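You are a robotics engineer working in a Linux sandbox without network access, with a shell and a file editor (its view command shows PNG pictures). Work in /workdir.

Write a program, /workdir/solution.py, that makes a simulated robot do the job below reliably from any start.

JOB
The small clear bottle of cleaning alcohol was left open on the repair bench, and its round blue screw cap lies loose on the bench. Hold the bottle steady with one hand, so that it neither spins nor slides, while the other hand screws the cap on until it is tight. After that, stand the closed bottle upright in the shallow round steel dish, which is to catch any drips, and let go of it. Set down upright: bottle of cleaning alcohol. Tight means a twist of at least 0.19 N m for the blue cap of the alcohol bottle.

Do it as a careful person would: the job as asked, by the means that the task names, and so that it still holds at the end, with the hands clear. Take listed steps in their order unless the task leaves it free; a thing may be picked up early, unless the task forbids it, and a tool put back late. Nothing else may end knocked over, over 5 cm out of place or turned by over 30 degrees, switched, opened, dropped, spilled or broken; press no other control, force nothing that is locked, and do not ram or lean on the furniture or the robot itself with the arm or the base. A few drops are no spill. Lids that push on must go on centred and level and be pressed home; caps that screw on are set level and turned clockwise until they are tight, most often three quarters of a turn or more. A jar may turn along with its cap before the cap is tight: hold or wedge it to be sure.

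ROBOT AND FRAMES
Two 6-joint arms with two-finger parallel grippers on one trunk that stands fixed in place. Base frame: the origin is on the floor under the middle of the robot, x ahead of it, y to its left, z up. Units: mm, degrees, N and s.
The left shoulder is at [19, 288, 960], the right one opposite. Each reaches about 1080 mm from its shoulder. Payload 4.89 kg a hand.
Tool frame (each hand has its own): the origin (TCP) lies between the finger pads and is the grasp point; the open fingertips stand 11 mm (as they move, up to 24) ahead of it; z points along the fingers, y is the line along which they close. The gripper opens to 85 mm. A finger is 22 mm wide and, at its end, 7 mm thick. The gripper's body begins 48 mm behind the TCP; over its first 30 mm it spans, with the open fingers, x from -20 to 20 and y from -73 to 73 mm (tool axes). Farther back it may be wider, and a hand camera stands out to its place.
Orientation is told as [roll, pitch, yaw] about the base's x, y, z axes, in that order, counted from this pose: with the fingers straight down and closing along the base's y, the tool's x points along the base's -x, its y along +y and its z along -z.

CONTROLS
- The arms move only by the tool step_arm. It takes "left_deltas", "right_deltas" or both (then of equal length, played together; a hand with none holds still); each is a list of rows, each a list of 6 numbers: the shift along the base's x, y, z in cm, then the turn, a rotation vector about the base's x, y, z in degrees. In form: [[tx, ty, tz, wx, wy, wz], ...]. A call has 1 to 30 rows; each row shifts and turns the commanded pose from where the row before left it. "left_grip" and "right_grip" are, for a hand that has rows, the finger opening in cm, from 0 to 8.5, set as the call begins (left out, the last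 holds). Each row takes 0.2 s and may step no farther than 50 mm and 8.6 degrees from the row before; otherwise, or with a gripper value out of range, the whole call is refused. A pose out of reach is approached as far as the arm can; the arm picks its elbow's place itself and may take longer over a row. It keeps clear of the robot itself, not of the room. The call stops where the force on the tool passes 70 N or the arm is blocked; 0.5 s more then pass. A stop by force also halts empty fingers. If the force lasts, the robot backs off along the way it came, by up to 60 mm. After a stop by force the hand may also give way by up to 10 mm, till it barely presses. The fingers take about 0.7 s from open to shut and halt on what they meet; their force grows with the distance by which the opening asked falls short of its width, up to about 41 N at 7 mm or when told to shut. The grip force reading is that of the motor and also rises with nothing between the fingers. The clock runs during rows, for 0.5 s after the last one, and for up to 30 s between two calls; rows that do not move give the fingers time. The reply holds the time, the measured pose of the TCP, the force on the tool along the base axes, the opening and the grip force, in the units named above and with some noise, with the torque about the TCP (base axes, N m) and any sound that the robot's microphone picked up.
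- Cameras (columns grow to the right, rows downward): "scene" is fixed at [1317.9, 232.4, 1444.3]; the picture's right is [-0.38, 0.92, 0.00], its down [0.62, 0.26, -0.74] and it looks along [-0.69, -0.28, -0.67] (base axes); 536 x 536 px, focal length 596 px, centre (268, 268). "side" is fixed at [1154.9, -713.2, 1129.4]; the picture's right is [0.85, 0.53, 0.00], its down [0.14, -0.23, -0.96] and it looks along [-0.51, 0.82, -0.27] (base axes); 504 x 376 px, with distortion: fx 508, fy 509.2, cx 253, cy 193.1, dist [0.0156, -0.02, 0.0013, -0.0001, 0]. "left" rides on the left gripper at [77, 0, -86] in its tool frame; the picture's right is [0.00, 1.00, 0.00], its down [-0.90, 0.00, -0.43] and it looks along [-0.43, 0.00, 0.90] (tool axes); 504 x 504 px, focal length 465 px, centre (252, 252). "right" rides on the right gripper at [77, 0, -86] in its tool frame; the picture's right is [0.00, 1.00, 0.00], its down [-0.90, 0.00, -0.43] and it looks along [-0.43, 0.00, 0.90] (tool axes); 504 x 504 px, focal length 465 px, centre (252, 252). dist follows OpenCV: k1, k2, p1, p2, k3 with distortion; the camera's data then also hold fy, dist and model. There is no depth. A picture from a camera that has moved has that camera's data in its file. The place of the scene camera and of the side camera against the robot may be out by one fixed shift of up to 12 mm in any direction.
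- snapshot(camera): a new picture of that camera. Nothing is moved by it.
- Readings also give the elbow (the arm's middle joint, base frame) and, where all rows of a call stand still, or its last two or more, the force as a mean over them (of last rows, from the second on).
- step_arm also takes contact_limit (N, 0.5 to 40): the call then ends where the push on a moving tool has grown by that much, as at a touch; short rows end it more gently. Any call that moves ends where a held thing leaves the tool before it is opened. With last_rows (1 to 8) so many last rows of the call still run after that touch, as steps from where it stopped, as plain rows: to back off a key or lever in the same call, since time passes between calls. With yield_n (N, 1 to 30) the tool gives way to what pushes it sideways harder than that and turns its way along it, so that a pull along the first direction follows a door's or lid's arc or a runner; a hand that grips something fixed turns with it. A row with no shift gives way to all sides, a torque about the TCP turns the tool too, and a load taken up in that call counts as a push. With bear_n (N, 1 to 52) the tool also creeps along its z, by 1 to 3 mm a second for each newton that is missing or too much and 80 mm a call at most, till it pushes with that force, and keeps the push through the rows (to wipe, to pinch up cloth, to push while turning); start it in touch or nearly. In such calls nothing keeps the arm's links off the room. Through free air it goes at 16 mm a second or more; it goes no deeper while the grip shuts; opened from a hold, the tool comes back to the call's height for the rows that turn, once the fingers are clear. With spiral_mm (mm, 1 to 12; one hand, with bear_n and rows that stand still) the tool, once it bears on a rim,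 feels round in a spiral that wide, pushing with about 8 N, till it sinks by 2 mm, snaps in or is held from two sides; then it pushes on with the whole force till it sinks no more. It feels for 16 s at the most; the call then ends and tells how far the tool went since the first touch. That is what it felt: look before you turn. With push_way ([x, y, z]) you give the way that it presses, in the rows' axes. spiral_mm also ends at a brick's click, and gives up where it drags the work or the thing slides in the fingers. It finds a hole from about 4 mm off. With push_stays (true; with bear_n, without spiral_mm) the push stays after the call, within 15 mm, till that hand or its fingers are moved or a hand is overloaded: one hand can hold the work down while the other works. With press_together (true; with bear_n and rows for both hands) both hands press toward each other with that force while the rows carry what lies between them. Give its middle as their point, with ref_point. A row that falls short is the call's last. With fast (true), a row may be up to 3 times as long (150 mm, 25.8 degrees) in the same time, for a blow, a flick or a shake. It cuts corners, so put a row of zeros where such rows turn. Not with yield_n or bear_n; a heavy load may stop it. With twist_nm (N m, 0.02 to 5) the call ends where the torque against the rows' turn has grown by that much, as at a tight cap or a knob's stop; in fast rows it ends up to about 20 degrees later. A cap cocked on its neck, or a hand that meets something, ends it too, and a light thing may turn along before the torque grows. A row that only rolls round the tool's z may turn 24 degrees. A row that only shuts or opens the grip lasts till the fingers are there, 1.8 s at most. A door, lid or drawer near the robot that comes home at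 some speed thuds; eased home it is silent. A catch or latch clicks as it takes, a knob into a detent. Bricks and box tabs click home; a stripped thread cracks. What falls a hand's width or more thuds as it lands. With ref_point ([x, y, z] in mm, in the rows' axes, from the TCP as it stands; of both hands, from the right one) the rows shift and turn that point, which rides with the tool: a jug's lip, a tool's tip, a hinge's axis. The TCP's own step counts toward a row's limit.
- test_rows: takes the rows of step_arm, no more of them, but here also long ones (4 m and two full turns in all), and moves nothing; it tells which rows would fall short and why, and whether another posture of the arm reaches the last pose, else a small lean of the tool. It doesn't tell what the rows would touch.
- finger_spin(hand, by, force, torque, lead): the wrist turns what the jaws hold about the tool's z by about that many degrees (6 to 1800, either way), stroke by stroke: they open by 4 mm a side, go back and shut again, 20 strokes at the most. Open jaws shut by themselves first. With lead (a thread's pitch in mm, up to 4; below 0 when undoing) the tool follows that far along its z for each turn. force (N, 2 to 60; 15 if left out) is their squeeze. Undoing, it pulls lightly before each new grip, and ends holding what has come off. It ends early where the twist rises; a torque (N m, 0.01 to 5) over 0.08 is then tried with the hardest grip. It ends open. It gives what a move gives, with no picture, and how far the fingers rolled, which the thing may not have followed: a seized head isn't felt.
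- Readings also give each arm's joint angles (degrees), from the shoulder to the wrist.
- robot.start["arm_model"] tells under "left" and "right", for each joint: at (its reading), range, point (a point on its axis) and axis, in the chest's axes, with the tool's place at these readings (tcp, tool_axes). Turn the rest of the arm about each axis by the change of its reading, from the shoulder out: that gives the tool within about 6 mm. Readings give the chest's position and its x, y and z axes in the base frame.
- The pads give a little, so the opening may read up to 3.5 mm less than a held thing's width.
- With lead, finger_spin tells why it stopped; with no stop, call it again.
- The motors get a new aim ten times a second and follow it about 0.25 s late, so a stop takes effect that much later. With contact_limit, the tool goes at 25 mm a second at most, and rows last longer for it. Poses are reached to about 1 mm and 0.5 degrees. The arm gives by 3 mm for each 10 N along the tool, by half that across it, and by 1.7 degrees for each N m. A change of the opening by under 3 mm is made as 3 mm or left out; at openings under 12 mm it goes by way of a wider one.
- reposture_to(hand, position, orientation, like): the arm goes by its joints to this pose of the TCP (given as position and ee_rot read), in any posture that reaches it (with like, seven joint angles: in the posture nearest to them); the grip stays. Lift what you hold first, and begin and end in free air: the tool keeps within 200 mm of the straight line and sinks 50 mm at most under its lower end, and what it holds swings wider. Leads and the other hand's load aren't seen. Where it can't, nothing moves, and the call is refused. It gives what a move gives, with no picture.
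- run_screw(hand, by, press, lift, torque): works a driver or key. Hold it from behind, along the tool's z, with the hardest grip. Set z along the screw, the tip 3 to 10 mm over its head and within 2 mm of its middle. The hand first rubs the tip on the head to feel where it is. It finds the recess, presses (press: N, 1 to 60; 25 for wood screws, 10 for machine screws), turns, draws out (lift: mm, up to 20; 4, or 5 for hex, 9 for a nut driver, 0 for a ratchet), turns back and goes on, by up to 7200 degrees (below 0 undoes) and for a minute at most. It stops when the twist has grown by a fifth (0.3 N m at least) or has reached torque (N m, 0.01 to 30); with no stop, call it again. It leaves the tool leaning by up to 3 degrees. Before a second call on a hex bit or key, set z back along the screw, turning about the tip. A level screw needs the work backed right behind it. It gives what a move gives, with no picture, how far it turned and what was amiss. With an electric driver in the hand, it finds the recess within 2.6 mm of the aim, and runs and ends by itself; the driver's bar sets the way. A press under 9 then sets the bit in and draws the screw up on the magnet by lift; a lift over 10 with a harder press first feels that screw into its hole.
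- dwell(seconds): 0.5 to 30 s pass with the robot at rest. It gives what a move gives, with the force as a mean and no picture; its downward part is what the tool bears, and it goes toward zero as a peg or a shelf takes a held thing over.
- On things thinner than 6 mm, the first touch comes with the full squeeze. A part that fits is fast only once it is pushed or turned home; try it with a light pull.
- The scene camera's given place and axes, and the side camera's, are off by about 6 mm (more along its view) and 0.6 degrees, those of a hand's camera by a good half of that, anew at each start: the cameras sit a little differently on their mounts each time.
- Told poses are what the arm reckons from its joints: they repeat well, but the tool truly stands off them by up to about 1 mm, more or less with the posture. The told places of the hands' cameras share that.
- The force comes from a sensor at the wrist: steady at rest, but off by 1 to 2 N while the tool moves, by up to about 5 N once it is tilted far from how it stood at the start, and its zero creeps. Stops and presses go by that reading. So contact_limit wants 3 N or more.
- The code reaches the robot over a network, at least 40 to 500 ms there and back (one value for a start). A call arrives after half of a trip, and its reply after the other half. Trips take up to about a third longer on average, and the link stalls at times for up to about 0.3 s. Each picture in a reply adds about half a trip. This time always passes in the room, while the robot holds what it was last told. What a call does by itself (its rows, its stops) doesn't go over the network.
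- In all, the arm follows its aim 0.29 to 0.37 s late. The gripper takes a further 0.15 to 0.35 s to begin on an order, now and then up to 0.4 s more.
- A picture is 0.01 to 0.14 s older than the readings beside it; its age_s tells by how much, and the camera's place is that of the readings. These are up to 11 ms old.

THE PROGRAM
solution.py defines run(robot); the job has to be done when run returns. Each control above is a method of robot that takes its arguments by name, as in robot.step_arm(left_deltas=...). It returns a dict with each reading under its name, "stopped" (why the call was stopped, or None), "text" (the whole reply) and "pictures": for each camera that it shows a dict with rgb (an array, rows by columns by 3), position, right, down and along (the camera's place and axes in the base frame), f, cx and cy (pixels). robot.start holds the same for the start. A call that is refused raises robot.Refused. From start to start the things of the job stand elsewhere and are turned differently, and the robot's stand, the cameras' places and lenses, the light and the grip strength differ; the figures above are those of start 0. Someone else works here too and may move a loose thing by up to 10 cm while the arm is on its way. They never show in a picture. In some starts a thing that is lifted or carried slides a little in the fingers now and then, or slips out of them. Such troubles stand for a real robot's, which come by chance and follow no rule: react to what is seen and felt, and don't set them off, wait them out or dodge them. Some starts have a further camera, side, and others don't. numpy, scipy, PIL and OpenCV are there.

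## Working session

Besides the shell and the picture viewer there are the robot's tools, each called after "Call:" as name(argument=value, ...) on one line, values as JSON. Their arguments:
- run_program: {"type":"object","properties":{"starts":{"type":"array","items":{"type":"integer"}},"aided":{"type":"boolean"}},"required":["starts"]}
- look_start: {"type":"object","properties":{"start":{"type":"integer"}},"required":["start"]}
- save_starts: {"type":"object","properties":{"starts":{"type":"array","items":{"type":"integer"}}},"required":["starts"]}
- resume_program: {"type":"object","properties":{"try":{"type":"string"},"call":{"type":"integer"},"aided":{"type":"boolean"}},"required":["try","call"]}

Start 0 reads:
time_s: 0.0
left_position: [545.5, 129.1, 1052.8]
left_ee_rot: [0.0, 0.0, 0.0]
left_wrist_force: [0.0, 0.0, 0.0]
left_ft_torque: [0.0, 0.0, 0.0]
left_gripper_width: 85.2
left_gripper_force: 0.0
left_joint angles: [17.2, 9.1, 0.0, 93.4, 102.5, 90.0, 17.2]
left_elbow: [122.0, 392.9, 1380.1]
right_position: [513.6, -224.7, 1074.9]
right_ee_rot: [0.0, 0.0, 0.0]
right_wrist_force: [0.0, 0.0, 0.0]
right_ft_torque: [0.0, 0.0, 0.0]
right_gripper_width: 85.2
right_gripper_force: 0.2
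right_joint angles: [7.6, -1.5, 0.0, 101.4, 100.0, 90.0, 7.6]
right_elbow: [47.9, -414.1, 1385.0]
chest position: [-0.0, -0.0, 960.0]
chest axes: [[1.0, -0.0002, 0.0], [0.0002, 1.0, 0.0], [0.0, 0.0, 1.0]]
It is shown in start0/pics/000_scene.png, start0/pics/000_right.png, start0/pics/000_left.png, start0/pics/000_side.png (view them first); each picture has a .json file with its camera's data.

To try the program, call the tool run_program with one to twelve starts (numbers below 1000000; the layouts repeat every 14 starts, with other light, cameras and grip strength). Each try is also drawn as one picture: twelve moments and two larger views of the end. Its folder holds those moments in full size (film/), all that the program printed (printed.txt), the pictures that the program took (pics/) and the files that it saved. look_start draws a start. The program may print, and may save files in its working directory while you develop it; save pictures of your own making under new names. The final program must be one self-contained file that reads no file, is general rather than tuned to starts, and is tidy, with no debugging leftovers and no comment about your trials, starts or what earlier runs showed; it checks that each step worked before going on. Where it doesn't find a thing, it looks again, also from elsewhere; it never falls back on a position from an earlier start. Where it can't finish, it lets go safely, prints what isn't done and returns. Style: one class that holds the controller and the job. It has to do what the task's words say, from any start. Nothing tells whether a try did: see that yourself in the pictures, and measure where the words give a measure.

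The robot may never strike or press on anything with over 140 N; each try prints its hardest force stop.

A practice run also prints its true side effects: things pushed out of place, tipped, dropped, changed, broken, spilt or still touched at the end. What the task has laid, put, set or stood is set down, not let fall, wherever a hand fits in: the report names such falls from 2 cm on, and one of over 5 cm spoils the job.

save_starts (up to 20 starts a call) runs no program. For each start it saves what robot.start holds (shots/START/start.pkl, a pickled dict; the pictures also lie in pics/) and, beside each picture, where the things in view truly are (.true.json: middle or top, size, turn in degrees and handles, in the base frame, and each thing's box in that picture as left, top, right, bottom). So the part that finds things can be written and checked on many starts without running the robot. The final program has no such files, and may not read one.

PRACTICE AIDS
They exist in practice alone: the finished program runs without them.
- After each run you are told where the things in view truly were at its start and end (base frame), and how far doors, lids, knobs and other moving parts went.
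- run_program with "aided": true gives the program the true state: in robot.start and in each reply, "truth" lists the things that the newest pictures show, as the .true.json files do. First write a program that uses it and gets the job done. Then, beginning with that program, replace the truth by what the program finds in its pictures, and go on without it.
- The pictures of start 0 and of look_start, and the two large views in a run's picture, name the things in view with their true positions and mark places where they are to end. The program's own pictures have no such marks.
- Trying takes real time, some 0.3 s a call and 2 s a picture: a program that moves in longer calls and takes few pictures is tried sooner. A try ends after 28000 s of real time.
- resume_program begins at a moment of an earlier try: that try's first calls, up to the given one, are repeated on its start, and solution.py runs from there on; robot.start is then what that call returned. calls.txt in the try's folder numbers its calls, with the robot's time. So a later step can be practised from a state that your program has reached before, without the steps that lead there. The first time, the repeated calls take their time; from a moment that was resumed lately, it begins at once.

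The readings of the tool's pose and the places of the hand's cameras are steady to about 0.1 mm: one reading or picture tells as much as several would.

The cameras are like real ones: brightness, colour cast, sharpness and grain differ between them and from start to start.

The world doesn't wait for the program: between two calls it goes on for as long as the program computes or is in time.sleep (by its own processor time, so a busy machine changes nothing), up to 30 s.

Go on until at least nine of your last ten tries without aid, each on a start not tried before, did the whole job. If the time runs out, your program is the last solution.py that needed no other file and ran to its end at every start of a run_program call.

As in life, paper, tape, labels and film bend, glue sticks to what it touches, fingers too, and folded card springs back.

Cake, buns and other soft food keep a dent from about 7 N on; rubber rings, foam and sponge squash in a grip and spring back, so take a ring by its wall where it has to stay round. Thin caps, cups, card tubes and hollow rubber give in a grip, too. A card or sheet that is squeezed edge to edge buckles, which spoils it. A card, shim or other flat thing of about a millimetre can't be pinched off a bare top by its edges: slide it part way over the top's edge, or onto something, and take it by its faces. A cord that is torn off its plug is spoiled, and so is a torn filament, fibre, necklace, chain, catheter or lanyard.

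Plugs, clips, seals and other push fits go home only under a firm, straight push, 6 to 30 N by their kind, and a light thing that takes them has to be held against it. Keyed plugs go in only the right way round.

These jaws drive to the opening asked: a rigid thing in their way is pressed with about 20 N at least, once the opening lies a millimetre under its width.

```bash
cd /workdir; ls -laR . | head -50; for f in start0/pics/*.json; do echo $f; cat $f; echo; done; python3 -c "import cv2, numpy, scipy; print(cv2.__version__, numpy.__version__, scipy.__version__)"; nproc; free -g
```

```text
.:
total 16
drwxr-xr-x  4 agent agent 4096 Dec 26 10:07 .
drwxr-xr-x 22 root  root  4096 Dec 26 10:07 ..
drwxr-xr-x  2 agent agent 4096 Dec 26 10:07 pics
drwxr-xr-x  3 agent agent 4096 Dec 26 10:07 start0

./pics:
total 8
drwxr-xr-x 2 agent agent 4096 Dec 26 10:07 .
drwxr-xr-x 4 agent agent 4096 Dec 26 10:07 ..

./start0:
total 12
drwxr-xr-x 3 agent agent 4096 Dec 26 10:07 .
drwxr-xr-x 4 agent agent 4096 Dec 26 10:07 ..
drwxr-xr-x 2 agent agent 4096 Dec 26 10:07 pics

./start0/pics:
total 1240
drwxr-xr-x 2 agent agent   4096 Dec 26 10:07 .
drwxr-xr-x 3 agent agent   4096 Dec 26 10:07 ..
-rw-r--r-- 1 agent agent    193 Jan  1  1970 000_left.json
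-rw-r--r-- 1 agent agent 325909 Jan  1  1970 000_left.png
-rw-r--r-- 1 agent agent    193 Jan  1  1970 000_right.json
-rw-r--r-- 1 agent agent 321877 Jan  1  1970 000_right.png
-rw-r--r-- 1 agent agent    197 Jan  1  1970 000_scene.json
-rw-r--r-- 1 agent agent 347233 Jan  1  1970 000_scene.png
-rw-r--r-- 1 agent agent    274 Jan  1  1970 000_side.json
-rw-r--r-- 1 agent agent 244524 Jan  1  1970 000_side.png
start0/pics/000_left.json
{"position": [468.8, 129.3, 1138.4], "right": [0.0008, 1.0, 0.0012], "down": [0.9031, -0.0013, 0.4296], "along": [0.4296, 0.0008, -0.9031], "f": 465.1, "cx": 252.0, "cy": 252.0, "age_s": 0.046}
start0/pics/000_right.json
{"position": [436.5, -225.3, 1161.1], "right": [0.0009, 1.0, 0.002], "down": [0.9031, -0.0016, 0.4296], "along": [0.4296, 0.0014, -0.9031], "f": 465.1, "cx": 252.0, "cy": 252.0, "age_s": 0.056}
start0/pics/000_scene.json
{"position": [1317.9, 232.4, 1444.3], "right": [-0.3815, 0.9244, 0.0], "down": [0.6189, 0.2554, -0.7428], "along": [-0.6866, -0.2834, -0.6695], "f": 595.9, "cx": 268.0, "cy": 268.0, "age_s": 0.029}
start0/pics/000_side.json
{"position": [1154.9, -713.2, 1129.4], "right": [0.8508, 0.5255, 0.0], "down": [0.1411, -0.2285, -0.9633], "along": [-0.5062, 0.8196, -0.2685], "f": 508.0, "cx": 253.0, "cy": 193.1, "fy": 509.2, "dist": [0.0156, -0.02, 0.0013, -0.0001, 0], "model": "radial", "age_s": 0.021}
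4.12.0 2.3.5 1.16.1
2
               total        used        free      shared  buff/cache   available
Mem:               3           0           3           0           0           3
Swap:              0           0           0
```

View /workdir/start0/pics/000_scene.png

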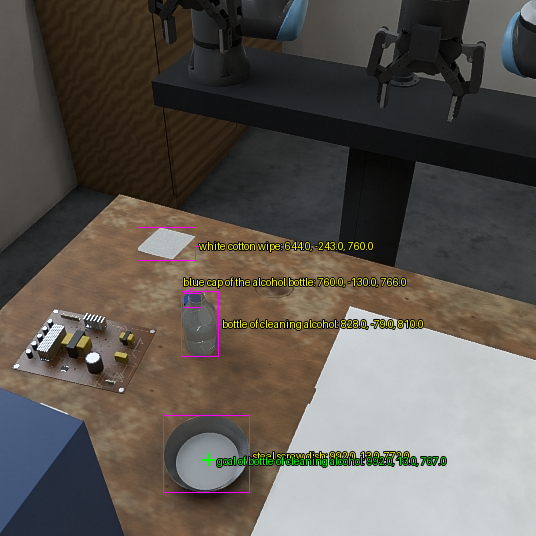

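View /workdir/start0/pics/000_right.png

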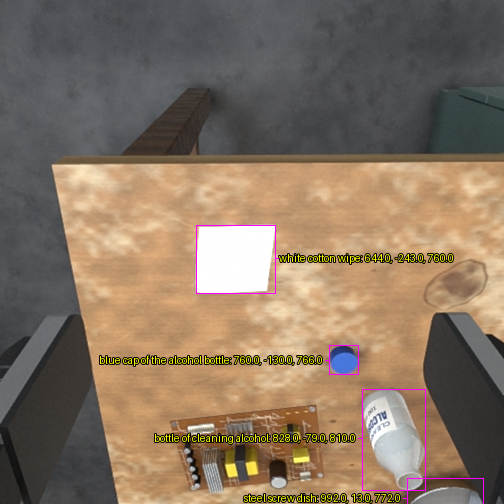

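View /workdir/start0/pics/000_left.png

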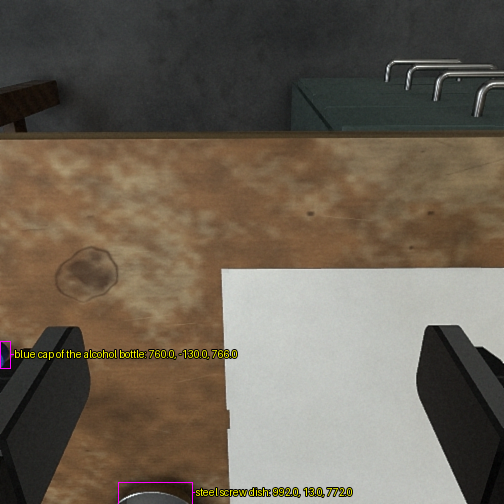

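View /workdir/start0/pics/000_side.png

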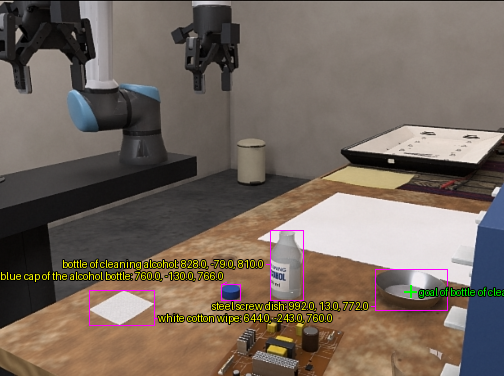

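Call:
save_starts(starts=[0,1,2,3,4,5,6,7,8,9,10,11,12,13,14,15,16,17,18,19])

```text
shots/0: start.pkl, pics/000_scene.true.json, pics/000_right.true.json, pics/000_left.true.json, pics/000_side.true.json
shots/1: start.pkl, pics/000_scene.true.json, pics/000_right.true.json, pics/000_left.true.json, pics/000_side.true.json
shots/2: start.pkl, pics/000_scene.true.json, pics/000_right.true.json, pics/000_left.true.json, pics/000_side.true.json
shots/3: start.pkl, pics/000_scene.true.json, pics/000_right.true.json, pics/000_left.true.json, pics/000_side.true.json
shots/4: start.pkl, pics/000_scene.true.json, pics/000_right.true.json, pics/000_left.true.json, pics/000_side.true.json
shots/5: start.pkl, pics/000_scene.true.json, pics/000_right.true.json, pics/000_left.true.json, pics/000_side.true.json
shots/6: start.pkl, pics/000_scene.true.json, pics/000_right.true.json, pics/000_left.true.json, pics/000_side.true.json
shots/7: start.pkl, pics/000_scene.true.json, pics/000_right.true.json, pics/000_left.true.json, pics/000_side.true.json
shots/8: start.pkl, pics/000_scene.true.json, pics/000_right.true.json, pics/000_left.true.json, pics/000_side.true.json
shots/9: start.pkl, pics/000_scene.true.json, pics/000_right.true.json, pics/000_left.true.json, pics/000_side.true.json
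shots/10: start.pkl, pics/000_scene.true.json, pics/000_right.true.json, pics/000_left.true.json, pics/000_side.true.json
shots/11: start.pkl, pics/000_scene.true.json, pics/000_right.true.json, pics/000_left.true.json, pics/000_side.true.json
shots/12: start.pkl, pics/000_scene.true.json, pics/000_right.true.json, pics/000_left.true.json, pics/000_side.true.json
shots/13: start.pkl, pics/000_scene.true.json, pics/000_right.true.json, pics/000_left.true.json, pics/000_side.true.json
shots/14: start.pkl, pics/000_scene.true.json, pics/000_right.true.json, pics/000_left.true.json, pics/000_side.true.json
shots/15: start.pkl, pics/000_scene.true.json, pics/000_right.true.json, pics/000_left.true.json, pics/000_side.true.json
shots/16: start.pkl, pics/000_scene.true.json, pics/000_right.true.json, pics/000_left.true.json, pics/000_side.true.json
shots/17: start.pkl, pics/000_scene.true.json, pics/000_right.true.json, pics/000_left.true.json, pics/000_side.true.json
shots/18: start.pkl, pics/000_scene.true.json, pics/000_right.true.json, pics/000_left.true.json, pics/000_side.true.json
shots/19: start.pkl, pics/000_scene.true.json, pics/000_right.true.json, pics/000_left.true.json, pics/000_side.true.json
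```

```bash
cd /workdir; ls shots/0 shots/0/pics; cat shots/0/pics/000_scene.true.json; echo; python3 -c "
import pickle, json, glob
s=pickle.load(open('shots/0/start.pkl','rb'))
for k,v in s.items():
    if k=='pictures':
        for c,p in v.items(): print(c,{a:(b if a!='rgb' else b.shape) for a,b in p.items()})
    else: print(k,v)
"
```

```text
shots/0:
pics
start.pkl

shots/0/pics:
000_left.json
000_left.png
000_left.true.json
000_right.json
000_right.png
000_right.true.json
000_scene.json
000_scene.png
000_scene.true.json
000_side.json
000_side.png
000_side.true.json
{"time_s": 0.0, "things": [{"name": "bottle of cleaning alcohol", "centre": [828.0, -79.0, 810.0], "size": [48.0, 48.0, 100.0], "yaw": 68.0, "tilt": 0, "foot_top_z": [760.0, 860.0], "box": [181, 291, 218, 356]}, {"name": "steel screw dish", "centre": [992.0, 13.0, 772.0], "size": [104.0, 101.0, 23.0], "yaw": 59.0, "tilt": 0, "foot_top_z": [760.0, 783.0], "box": [163, 415, 249, 492]}, {"name": "white cotton wipe", "centre": [644.0, -243.0, 760.0], "corners": [[678.0, -211.0, 760.0], [608.0, -204.0, 760.0], [609.0, -275.0, 760.0], [679.0, -282.0, 760.0]], "top_z": 761.0, "own_corners": [[608.0, -204.0, 760.0], [609.0, -275.0, 760.0], [679.0, -282.0, 760.0], [678.0, -211.0, 760.0]], "lies_open": 1.0, "box": [137, 227, 195, 260]}, {"name": "blue cap of the alcohol bottle", "centre": [760.0, -130.0, 766.0], "size": [29.0, 29.0, 13.0], "yaw": -90.0, "tilt": 0, "foot_top_z": [760.0, 773.0], "box": [183, 293, 201, 307]}]}
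stopped None
text time_s: 0.0
left_position: [545.5, 129.1, 1052.8]
left_ee_rot: [0.0, 0.0, 0.0]
left_wrist_force: [0.0, 0.0, 0.0]
left_ft_torque: [0.0, 0.0, 0.0]
left_gripper_width: 85.2
left_gripper_force: 0.0
left_joint angles: [17.2, 9.1, 0.0, 93.4, 102.5, 90.0, 17.2]
left_elbow: [122.0, 392.9, 1380.1]
right_position: [513.6, -224.7, 1074.9]
right_ee_rot: [0.0, 0.0, 0.0]
right_wrist_force: [0.0, 0.0, 0.0]
right_ft_torque: [0.0, 0.0, 0.0]
right_gripper_width: 85.2
right_gripper_force: 0.2
right_joint angles: [7.6, -1.5, 0.0, 101.4, 100.0, 90.0, 7.6]
right_elbow: [47.9, -414.1, 1385.0]
chest position: [-0.0, -0.0, 960.0]
chest axes: [[1.0, -0.0002, 0.0], [0.0002, 1.0, 0.0], [0.0, 0.0, 1.0]]
time_s 0.0
left_position [545.5, 129.1, 1052.8]
left_ee_rot [0.0, 0.0, 0.0]
left_wrist_force [0.0, 0.0, 0.0]
left_ft_torque [0.0, 0.0, 0.0]
left_gripper_width 85.2
left_gripper_force 0.0
left_joint angles [17.2, 9.1, 0.0, 93.4, 102.5, 90.0, 17.2]
left_elbow [122.0, 392.9, 1380.1]
right_position [513.6, -224.7, 1074.9]
right_ee_rot [0.0, 0.0, 0.0]
right_wrist_force [0.0, 0.0, 0.0]
right_ft_torque [0.0, 0.0, 0.0]
right_gripper_width 85.2
right_gripper_force 0.2
right_joint angles [7.6, -1.5, 0.0, 101.4, 100.0, 90.0, 7.6]
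right_elbow [47.9, -414.1, 1385.0]
chest position [-0.0, -0.0, 960.0]
chest axes [[1.0, -0.0002, 0.0], [0.0002, 1.0, 0.0], [0.0, 0.0, 1.0]]
scene {'position': array([1317.9,  232.4, 1444.3]), 'right': array([-0.3815,  0.9244,  0.    ]), 'down': array([ 0.6189,  0.2554, -0.7428]), 'along': array([-0.6866, -0.2834, -0.6695]), 'f': 595.9, 'cx': 268.0, 'cy': 268.0, 'age_s': 0.029, 'rgb': (536, 536, 3)}
right {'position': array([ 436.5, -225.3, 1161.1]), 'right': array([9.e-04, 1.e+00, 2.e-03]), 'down': array([ 0.9031, -0.0016,  0.4296]), 'along': array([ 0.4296,  0.0014, -0.9031]), 'f': 465.1, 'cx': 252.0, 'cy': 252.0, 'age_s': 0.056, 'rgb': (504, 504, 3)}
left {'position': array([ 468.8,  129.3, 1138.4]), 'right': array([8.0e-04, 1.0e+00, 1.2e-03]), 'down': array([ 0.9031, -0.0013,  0.4296]), 'along': array([ 4.296e-01,  8.000e-04, -9.031e-01]), 'f': 465.1, 'cx': 252.0, 'cy': 252.0, 'age_s': 0.046, 'rgb': (504, 504, 3)}
side {'position': array([1154.9, -713.2, 1129.4]), 'right': array([0.8508, 0.5255, 0.    ]), 'down': array([ 0.1411, -0.2285, -0.9633]), 'along': array([-0.5062,  0.8196, -0.2685]), 'f': 508.0, 'cx': 253.0, 'cy': 193.1, 'fy': 509.2, 'dist': array([ 0.0156, -0.02  ,  0.0013, -0.0001,  0.    ]), 'model': 'radial', 'age_s': 0.021, 'rgb': (376, 504, 3)}
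arm_model {'left': {'at': [17.21, 9.08, 0.0, 93.42, 102.51, 89.98, 17.22], 'range': [[-170.0, 170.0], [-95.0, 112.0], [0.0, 0.0], [2.0, 164.0], [-66.0, 273.0], [-170.0, 170.0], [-175.0, 175.0]], 'point': [[60.0, 420.0, 0.0], [19.2, 288.2, 0.0], [19.2, 288.2, 0.0], [122.0, 393.5, 419.7], [487.6, 280.2, 334.9], [450.0, 158.9, 334.9], [545.5, 129.3, 234.9]], 'axis': [[0.0, 0.0, -1.0], [0.2959, 0.9552, 0.0], [0.0, 0.0, 0.0], [0.2959, 0.9552, 0.0], [-0.2959, -0.9552, 0.0], [0.9552, -0.2959, 0.0002], [-0.0001, 0.0003, 1.0]], 'slides': [False, False, False, False, False, False, False], 'tcp': [545.5, 129.2, 92.8], 'tool_axes': [[-1.0, -0.0002, -0.0001], [-0.0002, 1.0, -0.0003], [0.0001, -0.0003, -1.0]]}, 'right': {'at': [7.57, -1.45, 0.0, 101.44, 100.01, 89.97, 7.56], 'range': [[-170.0, 170.0], [-95.0, 112.0], [0.0, 0.0], [2.0, 164.0], [-66.0, 273.0], [-170.0, 170.0], [-175.0, 175.0]], 'point': [[60.0, -420.0, 0.0], [41.8, -283.2, 0.0], [41.8, -283.2, 0.0], [48.4, -414.5, 424.9], [431.1, -363.6, 356.9], [414.4, -237.7, 356.9], [513.5, -224.5, 256.9]], 'axis': [[0.0, 0.0, 1.0], [-0.1317, 0.9913, 0.0], [0.0, 0.0, 0.0], [-0.1317, 0.9913, 0.0], [0.1317, -0.9913, 0.0], [-0.9913, -0.1317, -0.0004], [0.0003, 0.0005, -1.0]], 'slides': [False, False, False, False, False, False, False], 'tcp': [513.6, -224.4, 114.8], 'tool_axes': [[-1.0, -0.0001, -0.0003], [-0.0001, 1.0, 0.0005], [0.0003, 0.0005, -1.0]]}}
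```

```bash
cd /workdir; python3 -c "
import pickle, json, glob
for i in range(20):
    s=pickle.load(open(f'shots/{i}/start.pkl','rb'))
    d={}
    for f in glob.glob(f'shots/{i}/pics/*.true.json'):
        t=json.load(open(f))
        for o in (t if isinstance(t,list) else t.get('things',t)):
            d[o['name']]=o
    print(i, list(s['pictures']), s['left_position'], s['right_position'], s['chest position'], s['pictures']['scene']['position'])
    for n,o in d.items(): print('    ',{k:v for k,v in o.items() if k!='box'})
"
```

```text
0 ['scene', 'right', 'left', 'side'] [545.5, 129.1, 1052.8] [513.6, -224.7, 1074.9] [-0.0, -0.0, 960.0] [1317.9  232.4 1444.3]
     {'name': 'bottle of cleaning alcohol', 'centre': [828.0, -79.0, 810.0], 'size': [48.0, 48.0, 100.0], 'yaw': 68.0, 'tilt': 0, 'foot_top_z': [760.0, 860.0]}
     {'name': 'steel screw dish', 'centre': [992.0, 13.0, 772.0], 'size': [104.0, 101.0, 23.0], 'yaw': 59.0, 'tilt': 0, 'foot_top_z': [760.0, 783.0]}
     {'name': 'white cotton wipe', 'centre': [644.0, -243.0, 760.0], 'corners': [[678.0, -211.0, 760.0], [608.0, -204.0, 760.0], [609.0, -275.0, 760.0], [679.0, -282.0, 760.0]], 'top_z': 761.0, 'own_corners': [[608.0, -204.0, 760.0], [609.0, -275.0, 760.0], [679.0, -282.0, 760.0], [678.0, -211.0, 760.0]], 'lies_open': 1.0}
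     {'name': 'blue cap of the alcohol bottle', 'centre': [760.0, -130.0, 766.0], 'size': [29.0, 29.0, 13.0], 'yaw': -90.0, 'tilt': 0, 'foot_top_z': [760.0, 773.0]}
1 ['scene', 'right', 'left', 'side'] [544.1, 134.3, 1018.8] [526.1, -365.5, 1044.4] [0.1, 0.0, 959.8] [1012.1  234.7 1566.1]
     {'name': 'bottle of cleaning alcohol', 'centre': [723.0, -55.0, 810.0], 'size': [48.0, 48.0, 100.0], 'yaw': 10.0, 'tilt': 0, 'foot_top_z': [760.0, 860.0]}
     {'name': 'steel screw dish', 'centre': [957.0, -70.0, 772.0], 'size': [104.0, 101.0, 23.0], 'yaw': 68.0, 'tilt': 0, 'foot_top_z': [760.0, 783.0]}
     {'name': 'white cotton wipe', 'centre': [644.0, -243.0, 760.0], 'corners': [[678.0, -211.0, 760.0], [608.0, -204.0, 760.0], [609.0, -275.0, 760.0], [680.0, -282.0, 760.0]], 'top_z': 761.0, 'own_corners': [[608.0, -204.0, 760.0], [609.0, -275.0, 760.0], [680.0, -282.0, 760.0], [678.0, -211.0, 760.0]], 'lies_open': 1.0}
     {'name': 'blue cap of the alcohol bottle', 'centre': [670.0, -162.0, 766.0], 'size': [29.0, 29.0, 13.0], 'yaw': -90.0, 'tilt': 0, 'foot_top_z': [760.0, 773.0]}
     {'name': 'brown power board', 'centre': [810.0, -262.0, 773.0], 'size': [170.0, 120.0, 26.0], 'yaw': -82.0, 'tilt': 0, 'foot_top_z': [760.0, 786.0]}
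2 ['scene', 'right', 'left', 'side'] [697.5, 335.8, 1041.1] [654.1, -256.5, 1052.1] [0.0, 0.1, 960.1] [1133.6  445.5 1515.7]
     {'name': 'bottle of cleaning alcohol', 'centre': [920.0, -41.0, 810.0], 'size': [48.0, 48.0, 100.0], 'yaw': 40.0, 'tilt': 0, 'foot_top_z': [760.0, 860.0]}
     {'name': 'steel screw dish', 'centre': [1020.0, 83.0, 772.0], 'size': [104.0, 101.0, 23.0], 'yaw': -23.0, 'tilt': 0, 'foot_top_z': [760.0, 783.0]}
     {'name': 'white cotton wipe', 'centre': [644.0, -193.0, 760.0], 'corners': [[678.0, -161.0, 760.0], [608.0, -154.0, 760.0], [609.0, -225.0, 760.0], [679.0, -232.0, 760.0]], 'top_z': 761.0, 'own_corners': [[608.0, -154.0, 760.0], [609.0, -225.0, 760.0], [679.0, -232.0, 760.0], [678.0, -161.0, 760.0]], 'lies_open': 1.0}
     {'name': 'blue cap of the alcohol bottle', 'centre': [756.0, -80.0, 766.0], 'size': [29.0, 29.0, 13.0], 'yaw': -90.0, 'tilt': 0, 'foot_top_z': [760.0, 773.0]}
     {'name': 'brown power board', 'centre': [896.0, -180.0, 773.0], 'size': [170.0, 120.0, 26.0], 'yaw': -82.0, 'tilt': 0, 'foot_top_z': [760.0, 786.0]}
     {'name': 'white diffuser plate', 'centre': [1021.0, 355.0, 761.0], 'size': [714.0, 410.0, 2.0], 'yaw': 0.0, 'tilt': 0, 'foot_top_z': [760.0, 761.0]}
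3 ['scene', 'right', 'left', 'side'] [643.6, 284.0, 1007.3] [548.5, -114.2, 1061.6] [0.0, -0.0, 959.9] [ 501.9 -539.7 1344.6]
     {'name': 'bottle of cleaning alcohol', 'centre': [737.0, 147.0, 810.0], 'size': [48.0, 48.0, 100.0], 'yaw': -65.0, 'tilt': 0, 'foot_top_z': [760.0, 860.0]}
     {'name': 'steel screw dish', 'centre': [940.0, 76.0, 772.0], 'size': [104.0, 101.0, 23.0], 'yaw': -22.0, 'tilt': 0, 'foot_top_z': [760.0, 783.0]}
     {'name': 'blue cap of the alcohol bottle', 'centre': [670.0, -42.0, 766.0], 'size': [29.0, 29.0, 13.0], 'yaw': -90.0, 'tilt': 0, 'foot_top_z': [760.0, 773.0]}
     {'name': 'white cotton wipe', 'centre': [644.0, -193.0, 760.0], 'corners': [[678.0, -161.0, 760.0], [608.0, -154.0, 760.0], [609.0, -225.0, 760.0], [679.0, -232.0, 760.0]], 'top_z': 761.0, 'own_corners': [[608.0, -154.0, 760.0], [609.0, -225.0, 760.0], [679.0, -232.0, 760.0], [678.0, -161.0, 760.0]], 'lies_open': 1.0}
     {'name': 'white diffuser plate', 'centre': [935.0, 393.0, 761.0], 'size': [714.0, 410.0, 2.0], 'yaw': 0.0, 'tilt': 0, 'foot_top_z': [760.0, 761.0]}
     {'name': 'brown power board', 'centre': [810.0, -142.0, 773.0], 'size': [170.0, 120.0, 26.0], 'yaw': -82.0, 'tilt': 0, 'foot_top_z': [760.0, 786.0]}
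4 ['scene', 'right', 'left', 'side'] [573.1, 271.2, 1013.9] [578.6, -204.3, 1033.8] [0.1, 0.0, 960.0] [1082.8  509.1 1477. ]
     {'name': 'bottle of cleaning alcohol', 'centre': [676.0, 75.0, 810.0], 'size': [48.0, 48.0, 100.0], 'yaw': 59.0, 'tilt': 0, 'foot_top_z': [760.0, 860.0]}
     {'name': 'steel screw dish', 'centre': [974.0, 104.0, 772.0], 'size': [104.0, 101.0, 23.0], 'yaw': 68.0, 'tilt': 0, 'foot_top_z': [760.0, 783.0]}
     {'name': 'white cotton wipe', 'centre': [594.0, -143.0, 760.0], 'corners': [[628.0, -111.0, 760.0], [558.0, -104.0, 760.0], [559.0, -175.0, 760.0], [629.0, -182.0, 760.0]], 'top_z': 761.0, 'own_corners': [[558.0, -104.0, 760.0], [559.0, -175.0, 760.0], [629.0, -182.0, 760.0], [628.0, -111.0, 760.0]], 'lies_open': 1.0}
     {'name': 'brown power board', 'centre': [728.0, -130.0, 773.0], 'size': [170.0, 120.0, 26.0], 'yaw': -82.0, 'tilt': 0, 'foot_top_z': [760.0, 786.0]}
     {'name': 'blue cap of the alcohol bottle', 'centre': [588.0, -30.0, 766.0], 'size': [29.0, 29.0, 13.0], 'yaw': -90.0, 'tilt': 0, 'foot_top_z': [760.0, 773.0]}
     {'name': 'white diffuser plate', 'centre': [853.0, 405.0, 761.0], 'size': [714.0, 410.0, 2.0], 'yaw': 0.0, 'tilt': 0, 'foot_top_z': [760.0, 761.0]}
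     {'name': 'glass rinsing cup', 'centre': [898.0, -130.0, 785.0], 'size': [66.0, 64.0, 50.0], 'yaw': -90.0, 'tilt': 0, 'foot_top_z': [760.0, 810.0]}
5 ['scene', 'right', 'left', 'side'] [612.8, 295.2, 1028.8] [546.7, -123.7, 1074.5] [-0.1, 0.2, 960.0] [ 990.5  413.3 1526.1]
     {'name': 'bottle of cleaning alcohol', 'centre': [688.0, 134.0, 810.0], 'size': [48.0, 48.0, 100.0], 'yaw': -85.0, 'tilt': 0, 'foot_top_z': [760.0, 860.0]}
     {'name': 'steel screw dish', 'centre': [875.0, 107.0, 772.0], 'size': [104.0, 101.0, 23.0], 'yaw': 17.0, 'tilt': 0, 'foot_top_z': [760.0, 783.0]}
     {'name': 'white cotton wipe', 'centre': [644.0, -143.0, 760.0], 'corners': [[678.0, -111.0, 760.0], [608.0, -104.0, 760.0], [609.0, -175.0, 760.0], [679.0, -182.0, 760.0]], 'top_z': 761.0, 'own_corners': [[608.0, -104.0, 760.0], [609.0, -175.0, 760.0], [679.0, -182.0, 760.0], [678.0, -111.0, 760.0]], 'lies_open': 1.0}
     {'name': 'blue cap of the alcohol bottle', 'centre': [670.0, 2.0, 766.0], 'size': [29.0, 29.0, 13.0], 'yaw': -90.0, 'tilt': 0, 'foot_top_z': [760.0, 773.0]}
     {'name': 'brown power board', 'centre': [810.0, -98.0, 773.0], 'size': [170.0, 120.0, 26.0], 'yaw': -82.0, 'tilt': 0, 'foot_top_z': [760.0, 786.0]}
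     {'name': 'white diffuser plate', 'centre': [935.0, 437.0, 761.0], 'size': [714.0, 410.0, 2.0], 'yaw': 0.0, 'tilt': 0, 'foot_top_z': [760.0, 761.0]}
6 ['scene', 'right', 'left', 'side'] [513.4, 225.8, 1031.1] [523.9, -286.0, 1067.9] [-0.0, -0.1, 959.9] [1148.6 -183.7 1547. ]
     {'name': 'bottle of cleaning alcohol', 'centre': [716.0, 16.0, 810.0], 'size': [48.0, 48.0, 100.0], 'yaw': -157.0, 'tilt': 0, 'foot_top_z': [760.0, 860.0]}
     {'name': 'steel screw dish', 'centre': [930.0, 19.0, 772.0], 'size': [104.0, 101.0, 23.0], 'yaw': 72.0, 'tilt': 0, 'foot_top_z': [760.0, 783.0]}
     {'name': 'white cotton wipe', 'centre': [644.0, -193.0, 760.0], 'corners': [[678.0, -161.0, 760.0], [608.0, -154.0, 760.0], [609.0, -225.0, 760.0], [680.0, -232.0, 760.0]], 'top_z': 761.0, 'own_corners': [[608.0, -154.0, 760.0], [609.0, -225.0, 760.0], [680.0, -232.0, 760.0], [678.0, -161.0, 760.0]], 'lies_open': 1.0}
     {'name': 'blue cap of the alcohol bottle', 'centre': [638.0, -80.0, 766.0], 'size': [29.0, 29.0, 13.0], 'yaw': -90.0, 'tilt': 0, 'foot_top_z': [760.0, 773.0]}
     {'name': 'brown power board', 'centre': [778.0, -180.0, 773.0], 'size': [170.0, 120.0, 26.0], 'yaw': -82.0, 'tilt': 0, 'foot_top_z': [760.0, 786.0]}
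7 ['scene', 'right', 'left', 'side'] [642.3, 308.3, 1072.6] [660.5, -132.1, 997.7] [0.1, 0.0, 960.0] [1072.3 -296.7 1537.9]
     {'name': 'bottle of cleaning alcohol', 'centre': [740.0, 139.0, 810.0], 'size': [48.0, 48.0, 100.0], 'yaw': 120.0, 'tilt': 0, 'foot_top_z': [760.0, 860.0]}
     {'name': 'steel screw dish', 'centre': [979.0, 94.0, 772.0], 'size': [104.0, 101.0, 23.0], 'yaw': 69.0, 'tilt': 0, 'foot_top_z': [760.0, 783.0]}
     {'name': 'white cotton wipe', 'centre': [644.0, -143.0, 760.0], 'corners': [[678.0, -111.0, 760.0], [608.0, -104.0, 760.0], [609.0, -175.0, 760.0], [679.0, -182.0, 760.0]], 'top_z': 761.0, 'own_corners': [[608.0, -104.0, 760.0], [609.0, -175.0, 760.0], [679.0, -182.0, 760.0], [678.0, -111.0, 760.0]], 'lies_open': 1.0}
     {'name': 'brown power board', 'centre': [810.0, -61.0, 773.0], 'size': [170.0, 120.0, 26.0], 'yaw': -82.0, 'tilt': 0, 'foot_top_z': [760.0, 786.0]}
     {'name': 'blue cap of the alcohol bottle', 'centre': [670.0, 39.0, 766.0], 'size': [29.0, 29.0, 13.0], 'yaw': -90.0, 'tilt': 0, 'foot_top_z': [760.0, 773.0]}
     {'name': 'glass rinsing cup', 'centre': [980.0, -61.0, 785.0], 'size': [66.0, 64.0, 50.0], 'yaw': -90.0, 'tilt': 0, 'foot_top_z': [760.0, 810.0]}
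8 ['scene', 'right', 'left', 'side'] [520.3, 322.4, 1065.6] [623.4, -287.3, 1040.4] [-0.2, -0.0, 960.1] [1301.4  126.3 1384.8]
     {'name': 'bottle of cleaning alcohol', 'centre': [718.0, 94.0, 810.0], 'size': [48.0, 48.0, 100.0], 'yaw': -72.0, 'tilt': 0, 'foot_top_z': [760.0, 860.0]}
     {'name': 'steel screw dish', 'centre': [836.0, 53.0, 772.0], 'size': [104.0, 101.0, 23.0], 'yaw': 79.0, 'tilt': 0, 'foot_top_z': [760.0, 783.0]}
     {'name': 'white cotton wipe', 'centre': [644.0, -243.0, 760.0], 'corners': [[678.0, -211.0, 760.0], [608.0, -204.0, 760.0], [609.0, -275.0, 760.0], [679.0, -282.0, 760.0]], 'top_z': 761.0, 'own_corners': [[608.0, -204.0, 760.0], [609.0, -275.0, 760.0], [679.0, -282.0, 760.0], [678.0, -211.0, 760.0]], 'lies_open': 1.0}
     {'name': 'blue cap of the alcohol bottle', 'centre': [670.0, -75.0, 766.0], 'size': [29.0, 29.0, 13.0], 'yaw': -90.0, 'tilt': 0, 'foot_top_z': [760.0, 773.0]}
     {'name': 'brown power board', 'centre': [810.0, -175.0, 773.0], 'size': [170.0, 120.0, 26.0], 'yaw': -82.0, 'tilt': 0, 'foot_top_z': [760.0, 786.0]}
9 ['scene', 'right', 'left', 'side'] [525.3, 358.4, 1062.5] [595.4, -204.6, 1059.0] [0.1, 0.2, 959.9] [1047.1  618.4 1508. ]
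     {'name': 'bottle of cleaning alcohol', 'centre': [786.0, 71.0, 810.0], 'size': [48.0, 48.0, 100.0], 'yaw': -22.0, 'tilt': 0, 'foot_top_z': [760.0, 860.0]}
     {'name': 'steel screw dish', 'centre': [1026.0, 181.0, 772.0], 'size': [104.0, 101.0, 23.0], 'yaw': -97.0, 'tilt': 0, 'foot_top_z': [760.0, 783.0]}
     {'name': 'white cotton wipe', 'centre': [694.0, -143.0, 760.0], 'corners': [[728.0, -111.0, 760.0], [658.0, -104.0, 760.0], [659.0, -175.0, 760.0], [729.0, -182.0, 760.0]], 'top_z': 761.0, 'own_corners': [[658.0, -104.0, 760.0], [659.0, -175.0, 760.0], [729.0, -182.0, 760.0], [728.0, -111.0, 760.0]], 'lies_open': 1.0}
     {'name': 'blue cap of the alcohol bottle', 'centre': [720.0, 29.0, 766.0], 'size': [29.0, 29.0, 13.0], 'yaw': -90.0, 'tilt': 0, 'foot_top_z': [760.0, 773.0]}
     {'name': 'brown power board', 'centre': [860.0, -71.0, 773.0], 'size': [170.0, 120.0, 26.0], 'yaw': -82.0, 'tilt': 0, 'foot_top_z': [760.0, 786.0]}
10 ['scene', 'right', 'left', 'side'] [638.0, 219.6, 1013.9] [553.8, -249.7, 1043.4] [0.1, -0.1, 959.9] [1034.   423.8 1475.3]
     {'name': 'bottle of cleaning alcohol', 'centre': [785.0, 50.0, 810.0], 'size': [48.0, 48.0, 100.0], 'yaw': -160.0, 'tilt': 0, 'foot_top_z': [760.0, 860.0]}
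     {'name': 'steel screw dish', 'centre': [918.0, -51.0, 772.0], 'size': [104.0, 101.0, 23.0], 'yaw': 32.0, 'tilt': 0, 'foot_top_z': [760.0, 783.0]}
     {'name': 'white cotton wipe', 'centre': [644.0, -243.0, 760.0], 'corners': [[678.0, -211.0, 760.0], [608.0, -204.0, 760.0], [609.0, -275.0, 760.0], [679.0, -282.0, 760.0]], 'top_z': 761.0, 'own_corners': [[608.0, -204.0, 760.0], [609.0, -275.0, 760.0], [679.0, -282.0, 760.0], [678.0, -211.0, 760.0]], 'lies_open': 1.0}
     {'name': 'blue cap of the alcohol bottle', 'centre': [712.0, -130.0, 766.0], 'size': [29.0, 29.0, 13.0], 'yaw': -90.0, 'tilt': 0, 'foot_top_z': [760.0, 773.0]}
     {'name': 'brown power board', 'centre': [852.0, -230.0, 773.0], 'size': [170.0, 120.0, 26.0], 'yaw': -82.0, 'tilt': 0, 'foot_top_z': [760.0, 786.0]}
     {'name': 'white diffuser plate', 'centre': [977.0, 305.0, 761.0], 'size': [714.0, 410.0, 2.0], 'yaw': 0.0, 'tilt': 0, 'foot_top_z': [760.0, 761.0]}
11 ['scene', 'right', 'left', 'side'] [529.5, 183.8, 1060.5] [535.7, -166.7, 1059.3] [-0.0, -0.3, 960.2] [1072.  -327.2 1535.5]
     {'name': 'bottle of cleaning alcohol', 'centre': [835.0, 65.0, 810.0], 'size': [48.0, 48.0, 100.0], 'yaw': 71.0, 'tilt': 0, 'foot_top_z': [760.0, 860.0]}
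     {'name': 'steel screw dish', 'centre': [965.0, 25.0, 772.0], 'size': [104.0, 101.0, 23.0], 'yaw': 88.0, 'tilt': 0, 'foot_top_z': [760.0, 783.0]}
     {'name': 'white cotton wipe', 'centre': [694.0, -193.0, 760.0], 'corners': [[728.0, -161.0, 760.0], [658.0, -154.0, 760.0], [659.0, -225.0, 760.0], [729.0, -232.0, 760.0]], 'top_z': 761.0, 'own_corners': [[658.0, -154.0, 760.0], [659.0, -225.0, 760.0], [729.0, -232.0, 760.0], [728.0, -161.0, 760.0]], 'lies_open': 1.0}
     {'name': 'blue cap of the alcohol bottle', 'centre': [761.0, -80.0, 766.0], 'size': [29.0, 29.0, 13.0], 'yaw': -90.0, 'tilt': 0, 'foot_top_z': [760.0, 773.0]}
12 ['scene', 'right', 'left', 'side'] [619.6, 173.6, 1040.8] [627.7, -377.3, 1012.0] [-0.2, 0.1, 960.0] [1095.6  230.5 1538.2]
     {'name': 'bottle of cleaning alcohol', 'centre': [789.0, -8.0, 810.0], 'size': [48.0, 48.0, 100.0], 'yaw': -48.0, 'tilt': 0, 'foot_top_z': [760.0, 860.0]}
     {'name': 'steel screw dish', 'centre': [950.0, -48.0, 772.0], 'size': [104.0, 101.0, 23.0], 'yaw': 73.0, 'tilt': 0, 'foot_top_z': [760.0, 783.0]}
     {'name': 'white cotton wipe', 'centre': [694.0, -243.0, 760.0], 'corners': [[728.0, -211.0, 760.0], [658.0, -204.0, 760.0], [659.0, -275.0, 760.0], [729.0, -282.0, 760.0]], 'top_z': 761.0, 'own_corners': [[658.0, -204.0, 760.0], [659.0, -275.0, 760.0], [729.0, -282.0, 760.0], [728.0, -211.0, 760.0]], 'lies_open': 1.0}
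     {'name': 'blue cap of the alcohol bottle', 'centre': [765.0, -130.0, 766.0], 'size': [29.0, 29.0, 13.0], 'yaw': -90.0, 'tilt': 0, 'foot_top_z': [760.0, 773.0]}
     {'name': 'brown power board', 'centre': [905.0, -230.0, 773.0], 'size': [170.0, 120.0, 26.0], 'yaw': -82.0, 'tilt': 0, 'foot_top_z': [760.0, 786.0]}
13 ['scene', 'right', 'left', 'side'] [690.6, 373.6, 1030.0] [623.2, -267.5, 1075.3] [0.2, -0.2, 960.1] [1071.5 -354.  1472.4]
     {'name': 'bottle of cleaning alcohol', 'centre': [675.0, 24.0, 810.0], 'size': [48.0, 48.0, 100.0], 'yaw': 25.0, 'tilt': 0, 'foot_top_z': [760.0, 860.0]}
     {'name': 'steel screw dish', 'centre': [869.0, 48.0, 772.0], 'size': [104.0, 101.0, 23.0], 'yaw': 68.0, 'tilt': 0, 'foot_top_z': [760.0, 783.0]}
     {'name': 'white cotton wipe', 'centre': [644.0, -193.0, 760.0], 'corners': [[678.0, -161.0, 760.0], [608.0, -154.0, 760.0], [609.0, -225.0, 760.0], [679.0, -232.0, 760.0]], 'top_z': 761.0, 'own_corners': [[608.0, -154.0, 760.0], [609.0, -225.0, 760.0], [679.0, -232.0, 760.0], [678.0, -161.0, 760.0]], 'lies_open': 1.0}
     {'name': 'white diffuser plate', 'centre': [911.0, 355.0, 761.0], 'size': [714.0, 410.0, 2.0], 'yaw': 0.0, 'tilt': 0, 'foot_top_z': [760.0, 761.0]}
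     {'name': 'brown power board', 'centre': [786.0, -180.0, 773.0], 'size': [170.0, 120.0, 26.0], 'yaw': -82.0, 'tilt': 0, 'foot_top_z': [760.0, 786.0]}
     {'name': 'blue cap of the alcohol bottle', 'centre': [646.0, -80.0, 766.0], 'size': [29.0, 29.0, 13.0], 'yaw': -90.0, 'tilt': 0, 'foot_top_z': [760.0, 773.0]}
14 ['scene', 'right', 'left', 'side'] [529.5, 182.4, 1092.5] [633.4, -312.9, 1016.0] [-0.1, -0.1, 960.0] [1279.3   88.8 1577.7]
     {'name': 'bottle of cleaning alcohol', 'centre': [828.0, -79.0, 810.0], 'size': [48.0, 48.0, 100.0], 'yaw': 68.0, 'tilt': 0, 'foot_top_z': [760.0, 860.0]}
     {'name': 'steel screw dish', 'centre': [992.0, 13.0, 772.0], 'size': [104.0, 101.0, 23.0], 'yaw': 59.0, 'tilt': 0, 'foot_top_z': [760.0, 783.0]}
     {'name': 'white cotton wipe', 'centre': [644.0, -243.0, 760.0], 'corners': [[678.0, -211.0, 760.0], [608.0, -204.0, 760.0], [609.0, -275.0, 760.0], [679.0, -282.0, 760.0]], 'top_z': 761.0, 'own_corners': [[608.0, -204.0, 760.0], [609.0, -275.0, 760.0], [679.0, -282.0, 760.0], [678.0, -211.0, 760.0]], 'lies_open': 1.0}
     {'name': 'blue cap of the alcohol bottle', 'centre': [760.0, -130.0, 766.0], 'size': [29.0, 29.0, 13.0], 'yaw': -90.0, 'tilt': 0, 'foot_top_z': [760.0, 773.0]}
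     {'name': 'brown power board', 'centre': [900.0, -230.0, 773.0], 'size': [170.0, 120.0, 26.0], 'yaw': -82.0, 'tilt': 0, 'foot_top_z': [760.0, 786.0]}
15 ['scene', 'right', 'left', 'side'] [616.9, 199.4, 991.1] [511.7, -318.5, 1094.1] [0.0, -0.1, 960.0] [1209.4  429.6 1343.9]
     {'name': 'bottle of cleaning alcohol', 'centre': [723.0, -55.0, 810.0], 'size': [48.0, 48.0, 100.0], 'yaw': 10.0, 'tilt': 0, 'foot_top_z': [760.0, 860.0]}
     {'name': 'steel screw dish', 'centre': [957.0, -70.0, 772.0], 'size': [104.0, 101.0, 23.0], 'yaw': 68.0, 'tilt': 0, 'foot_top_z': [760.0, 783.0]}
     {'name': 'white cotton wipe', 'centre': [644.0, -243.0, 760.0], 'corners': [[678.0, -211.0, 760.0], [608.0, -204.0, 760.0], [609.0, -275.0, 760.0], [680.0, -282.0, 760.0]], 'top_z': 761.0, 'own_corners': [[608.0, -204.0, 760.0], [609.0, -275.0, 760.0], [680.0, -282.0, 760.0], [678.0, -211.0, 760.0]], 'lies_open': 1.0}
     {'name': 'blue cap of the alcohol bottle', 'centre': [670.0, -162.0, 766.0], 'size': [29.0, 29.0, 13.0], 'yaw': -90.0, 'tilt': 0, 'foot_top_z': [760.0, 773.0]}
     {'name': 'white diffuser plate', 'centre': [935.0, 273.0, 761.0], 'size': [714.0, 410.0, 2.0], 'yaw': 0.0, 'tilt': 0, 'foot_top_z': [760.0, 761.0]}
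     {'name': 'brown power board', 'centre': [810.0, -262.0, 773.0], 'size': [170.0, 120.0, 26.0], 'yaw': -82.0, 'tilt': 0, 'foot_top_z': [760.0, 786.0]}
16 ['scene', 'right', 'left', 'side'] [530.1, 181.9, 1100.3] [554.3, -210.8, 1069.6] [0.1, -0.0, 960.0] [1274.7 -326.3 1501.8]
     {'name': 'bottle of cleaning alcohol', 'centre': [920.0, -41.0, 810.0], 'size': [48.0, 48.0, 100.0], 'yaw': 40.0, 'tilt': 0, 'foot_top_z': [760.0, 860.0]}
     {'name': 'steel screw dish', 'centre': [1020.0, 83.0, 772.0], 'size': [104.0, 101.0, 23.0], 'yaw': -23.0, 'tilt': 0, 'foot_top_z': [760.0, 783.0]}
     {'name': 'white cotton wipe', 'centre': [644.0, -193.0, 760.0], 'corners': [[678.0, -161.0, 760.0], [608.0, -154.0, 760.0], [609.0, -225.0, 760.0], [679.0, -232.0, 760.0]], 'top_z': 761.0, 'own_corners': [[608.0, -154.0, 760.0], [609.0, -225.0, 760.0], [679.0, -232.0, 760.0], [678.0, -161.0, 760.0]], 'lies_open': 1.0}
     {'name': 'blue cap of the alcohol bottle', 'centre': [756.0, -80.0, 766.0], 'size': [29.0, 29.0, 13.0], 'yaw': -90.0, 'tilt': 0, 'foot_top_z': [760.0, 773.0]}
17 ['scene', 'right', 'left', 'side'] [557.3, 306.5, 1004.6] [522.0, -203.9, 1075.1] [0.2, -0.1, 960.0] [ 987.1  459.8 1545.5]
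     {'name': 'bottle of cleaning alcohol', 'centre': [737.0, 147.0, 810.0], 'size': [48.0, 48.0, 100.0], 'yaw': -65.0, 'tilt': 0, 'foot_top_z': [760.0, 860.0]}
     {'name': 'steel screw dish', 'centre': [940.0, 76.0, 772.0], 'size': [104.0, 101.0, 23.0], 'yaw': -22.0, 'tilt': 0, 'foot_top_z': [760.0, 783.0]}
     {'name': 'white cotton wipe', 'centre': [644.0, -193.0, 760.0], 'corners': [[678.0, -161.0, 760.0], [608.0, -154.0, 760.0], [609.0, -225.0, 760.0], [679.0, -232.0, 760.0]], 'top_z': 761.0, 'own_corners': [[608.0, -154.0, 760.0], [609.0, -225.0, 760.0], [679.0, -232.0, 760.0], [678.0, -161.0, 760.0]], 'lies_open': 1.0}
     {'name': 'blue cap of the alcohol bottle', 'centre': [670.0, -42.0, 766.0], 'size': [29.0, 29.0, 13.0], 'yaw': -90.0, 'tilt': 0, 'foot_top_z': [760.0, 773.0]}
     {'name': 'brown power board', 'centre': [810.0, -142.0, 773.0], 'size': [170.0, 120.0, 26.0], 'yaw': -82.0, 'tilt': 0, 'foot_top_z': [760.0, 786.0]}
18 ['scene', 'right', 'left', 'side'] [670.4, 421.9, 1049.8] [658.8, -291.4, 1053.7] [0.0, -0.0, 959.8] [1089.  -281.5 1565.6]
     {'name': 'bottle of cleaning alcohol', 'centre': [676.0, 75.0, 810.0], 'size': [48.0, 48.0, 100.0], 'yaw': 59.0, 'tilt': 0, 'foot_top_z': [760.0, 860.0]}
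     {'name': 'steel screw dish', 'centre': [974.0, 104.0, 772.0], 'size': [104.0, 101.0, 23.0], 'yaw': 68.0, 'tilt': 0, 'foot_top_z': [760.0, 783.0]}
     {'name': 'brown power board', 'centre': [728.0, -130.0, 773.0], 'size': [170.0, 120.0, 26.0], 'yaw': -82.0, 'tilt': 0, 'foot_top_z': [760.0, 786.0]}
     {'name': 'white cotton wipe', 'centre': [594.0, -143.0, 760.0], 'corners': [[628.0, -111.0, 760.0], [558.0, -104.0, 760.0], [559.0, -175.0, 760.0], [629.0, -182.0, 760.0]], 'top_z': 761.0, 'own_corners': [[558.0, -104.0, 760.0], [559.0, -175.0, 760.0], [629.0, -182.0, 760.0], [628.0, -111.0, 760.0]], 'lies_open': 1.0}
     {'name': 'white diffuser plate', 'centre': [853.0, 405.0, 761.0], 'size': [714.0, 410.0, 2.0], 'yaw': 0.0, 'tilt': 0, 'foot_top_z': [760.0, 761.0]}
     {'name': 'blue cap of the alcohol bottle', 'centre': [588.0, -30.0, 766.0], 'size': [29.0, 29.0, 13.0], 'yaw': -90.0, 'tilt': 0, 'foot_top_z': [760.0, 773.0]}
     {'name': 'glass rinsing cup', 'centre': [898.0, -130.0, 785.0], 'size': [66.0, 64.0, 50.0], 'yaw': -90.0, 'tilt': 0, 'foot_top_z': [760.0, 810.0]}
19 ['scene', 'right', 'left', 'side'] [572.2, 360.3, 1027.3] [684.4, -257.2, 1025.2] [0.1, 0.1, 960.0] [ 926.9  628.6 1388.3]
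     {'name': 'bottle of cleaning alcohol', 'centre': [688.0, 134.0, 810.0], 'size': [48.0, 48.0, 100.0], 'yaw': -85.0, 'tilt': 0, 'foot_top_z': [760.0, 860.0]}
     {'name': 'steel screw dish', 'centre': [875.0, 107.0, 772.0], 'size': [104.0, 101.0, 23.0], 'yaw': 17.0, 'tilt': 0, 'foot_top_z': [760.0, 783.0]}
     {'name': 'white cotton wipe', 'centre': [644.0, -143.0, 760.0], 'corners': [[678.0, -111.0, 760.0], [608.0, -104.0, 760.0], [609.0, -175.0, 760.0], [679.0, -182.0, 760.0]], 'top_z': 761.0, 'own_corners': [[608.0, -104.0, 760.0], [609.0, -175.0, 760.0], [679.0, -182.0, 760.0], [678.0, -111.0, 760.0]], 'lies_open': 1.0}
     {'name': 'brown power board', 'centre': [810.0, -98.0, 773.0], 'size': [170.0, 120.0, 26.0], 'yaw': -82.0, 'tilt': 0, 'foot_top_z': [760.0, 786.0]}
     {'name': 'blue cap of the alcohol bottle', 'centre': [670.0, 2.0, 766.0], 'size': [29.0, 29.0, 13.0], 'yaw': -90.0, 'tilt': 0, 'foot_top_z': [760.0, 773.0]}
     {'name': 'glass rinsing cup', 'centre': [980.0, -98.0, 785.0], 'size': [66.0, 64.0, 50.0], 'yaw': -90.0, 'tilt': 0, 'foot_top_z': [760.0, 810.0]}
```

```bash
cd /workdir; mkdir -p dev; cat > dev/mont.py <<'E'
import pickle, cv2, numpy as np, sys
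def sheet(ims, cols, size):
    t=[cv2.resize(i,size,interpolation=cv2.INTER_AREA) for i in ims]
    while len(t)%cols: t.append(np.zeros_like(t[0]))
    return np.vstack([np.hstack(t[i:i+cols]) for i in range(0,len(t),cols)])
if __name__=='__main__':
  for cam in ['scene','right','left','side']:
    for k,rng in enumerate([range(0,9),range(9,18)]):
        ims=[]
        for i in rng:
            s=pickle.load(open(f'shots/{i}/start.pkl','rb'))
            im=cv2.cvtColor(s['pictures'][cam]['rgb'],cv2.COLOR_RGB2BGR)
            cv2.putText(im,str(i),(5,25),0,0.8,(0,255,255),2); ims.append(im)
        cv2.imwrite(f'dev/m_{cam}{k}.png',sheet(ims,3,(520,520) if cam!='side' else (520,390)))
E
python3 dev/mont.py
```

```text
(no output)
```

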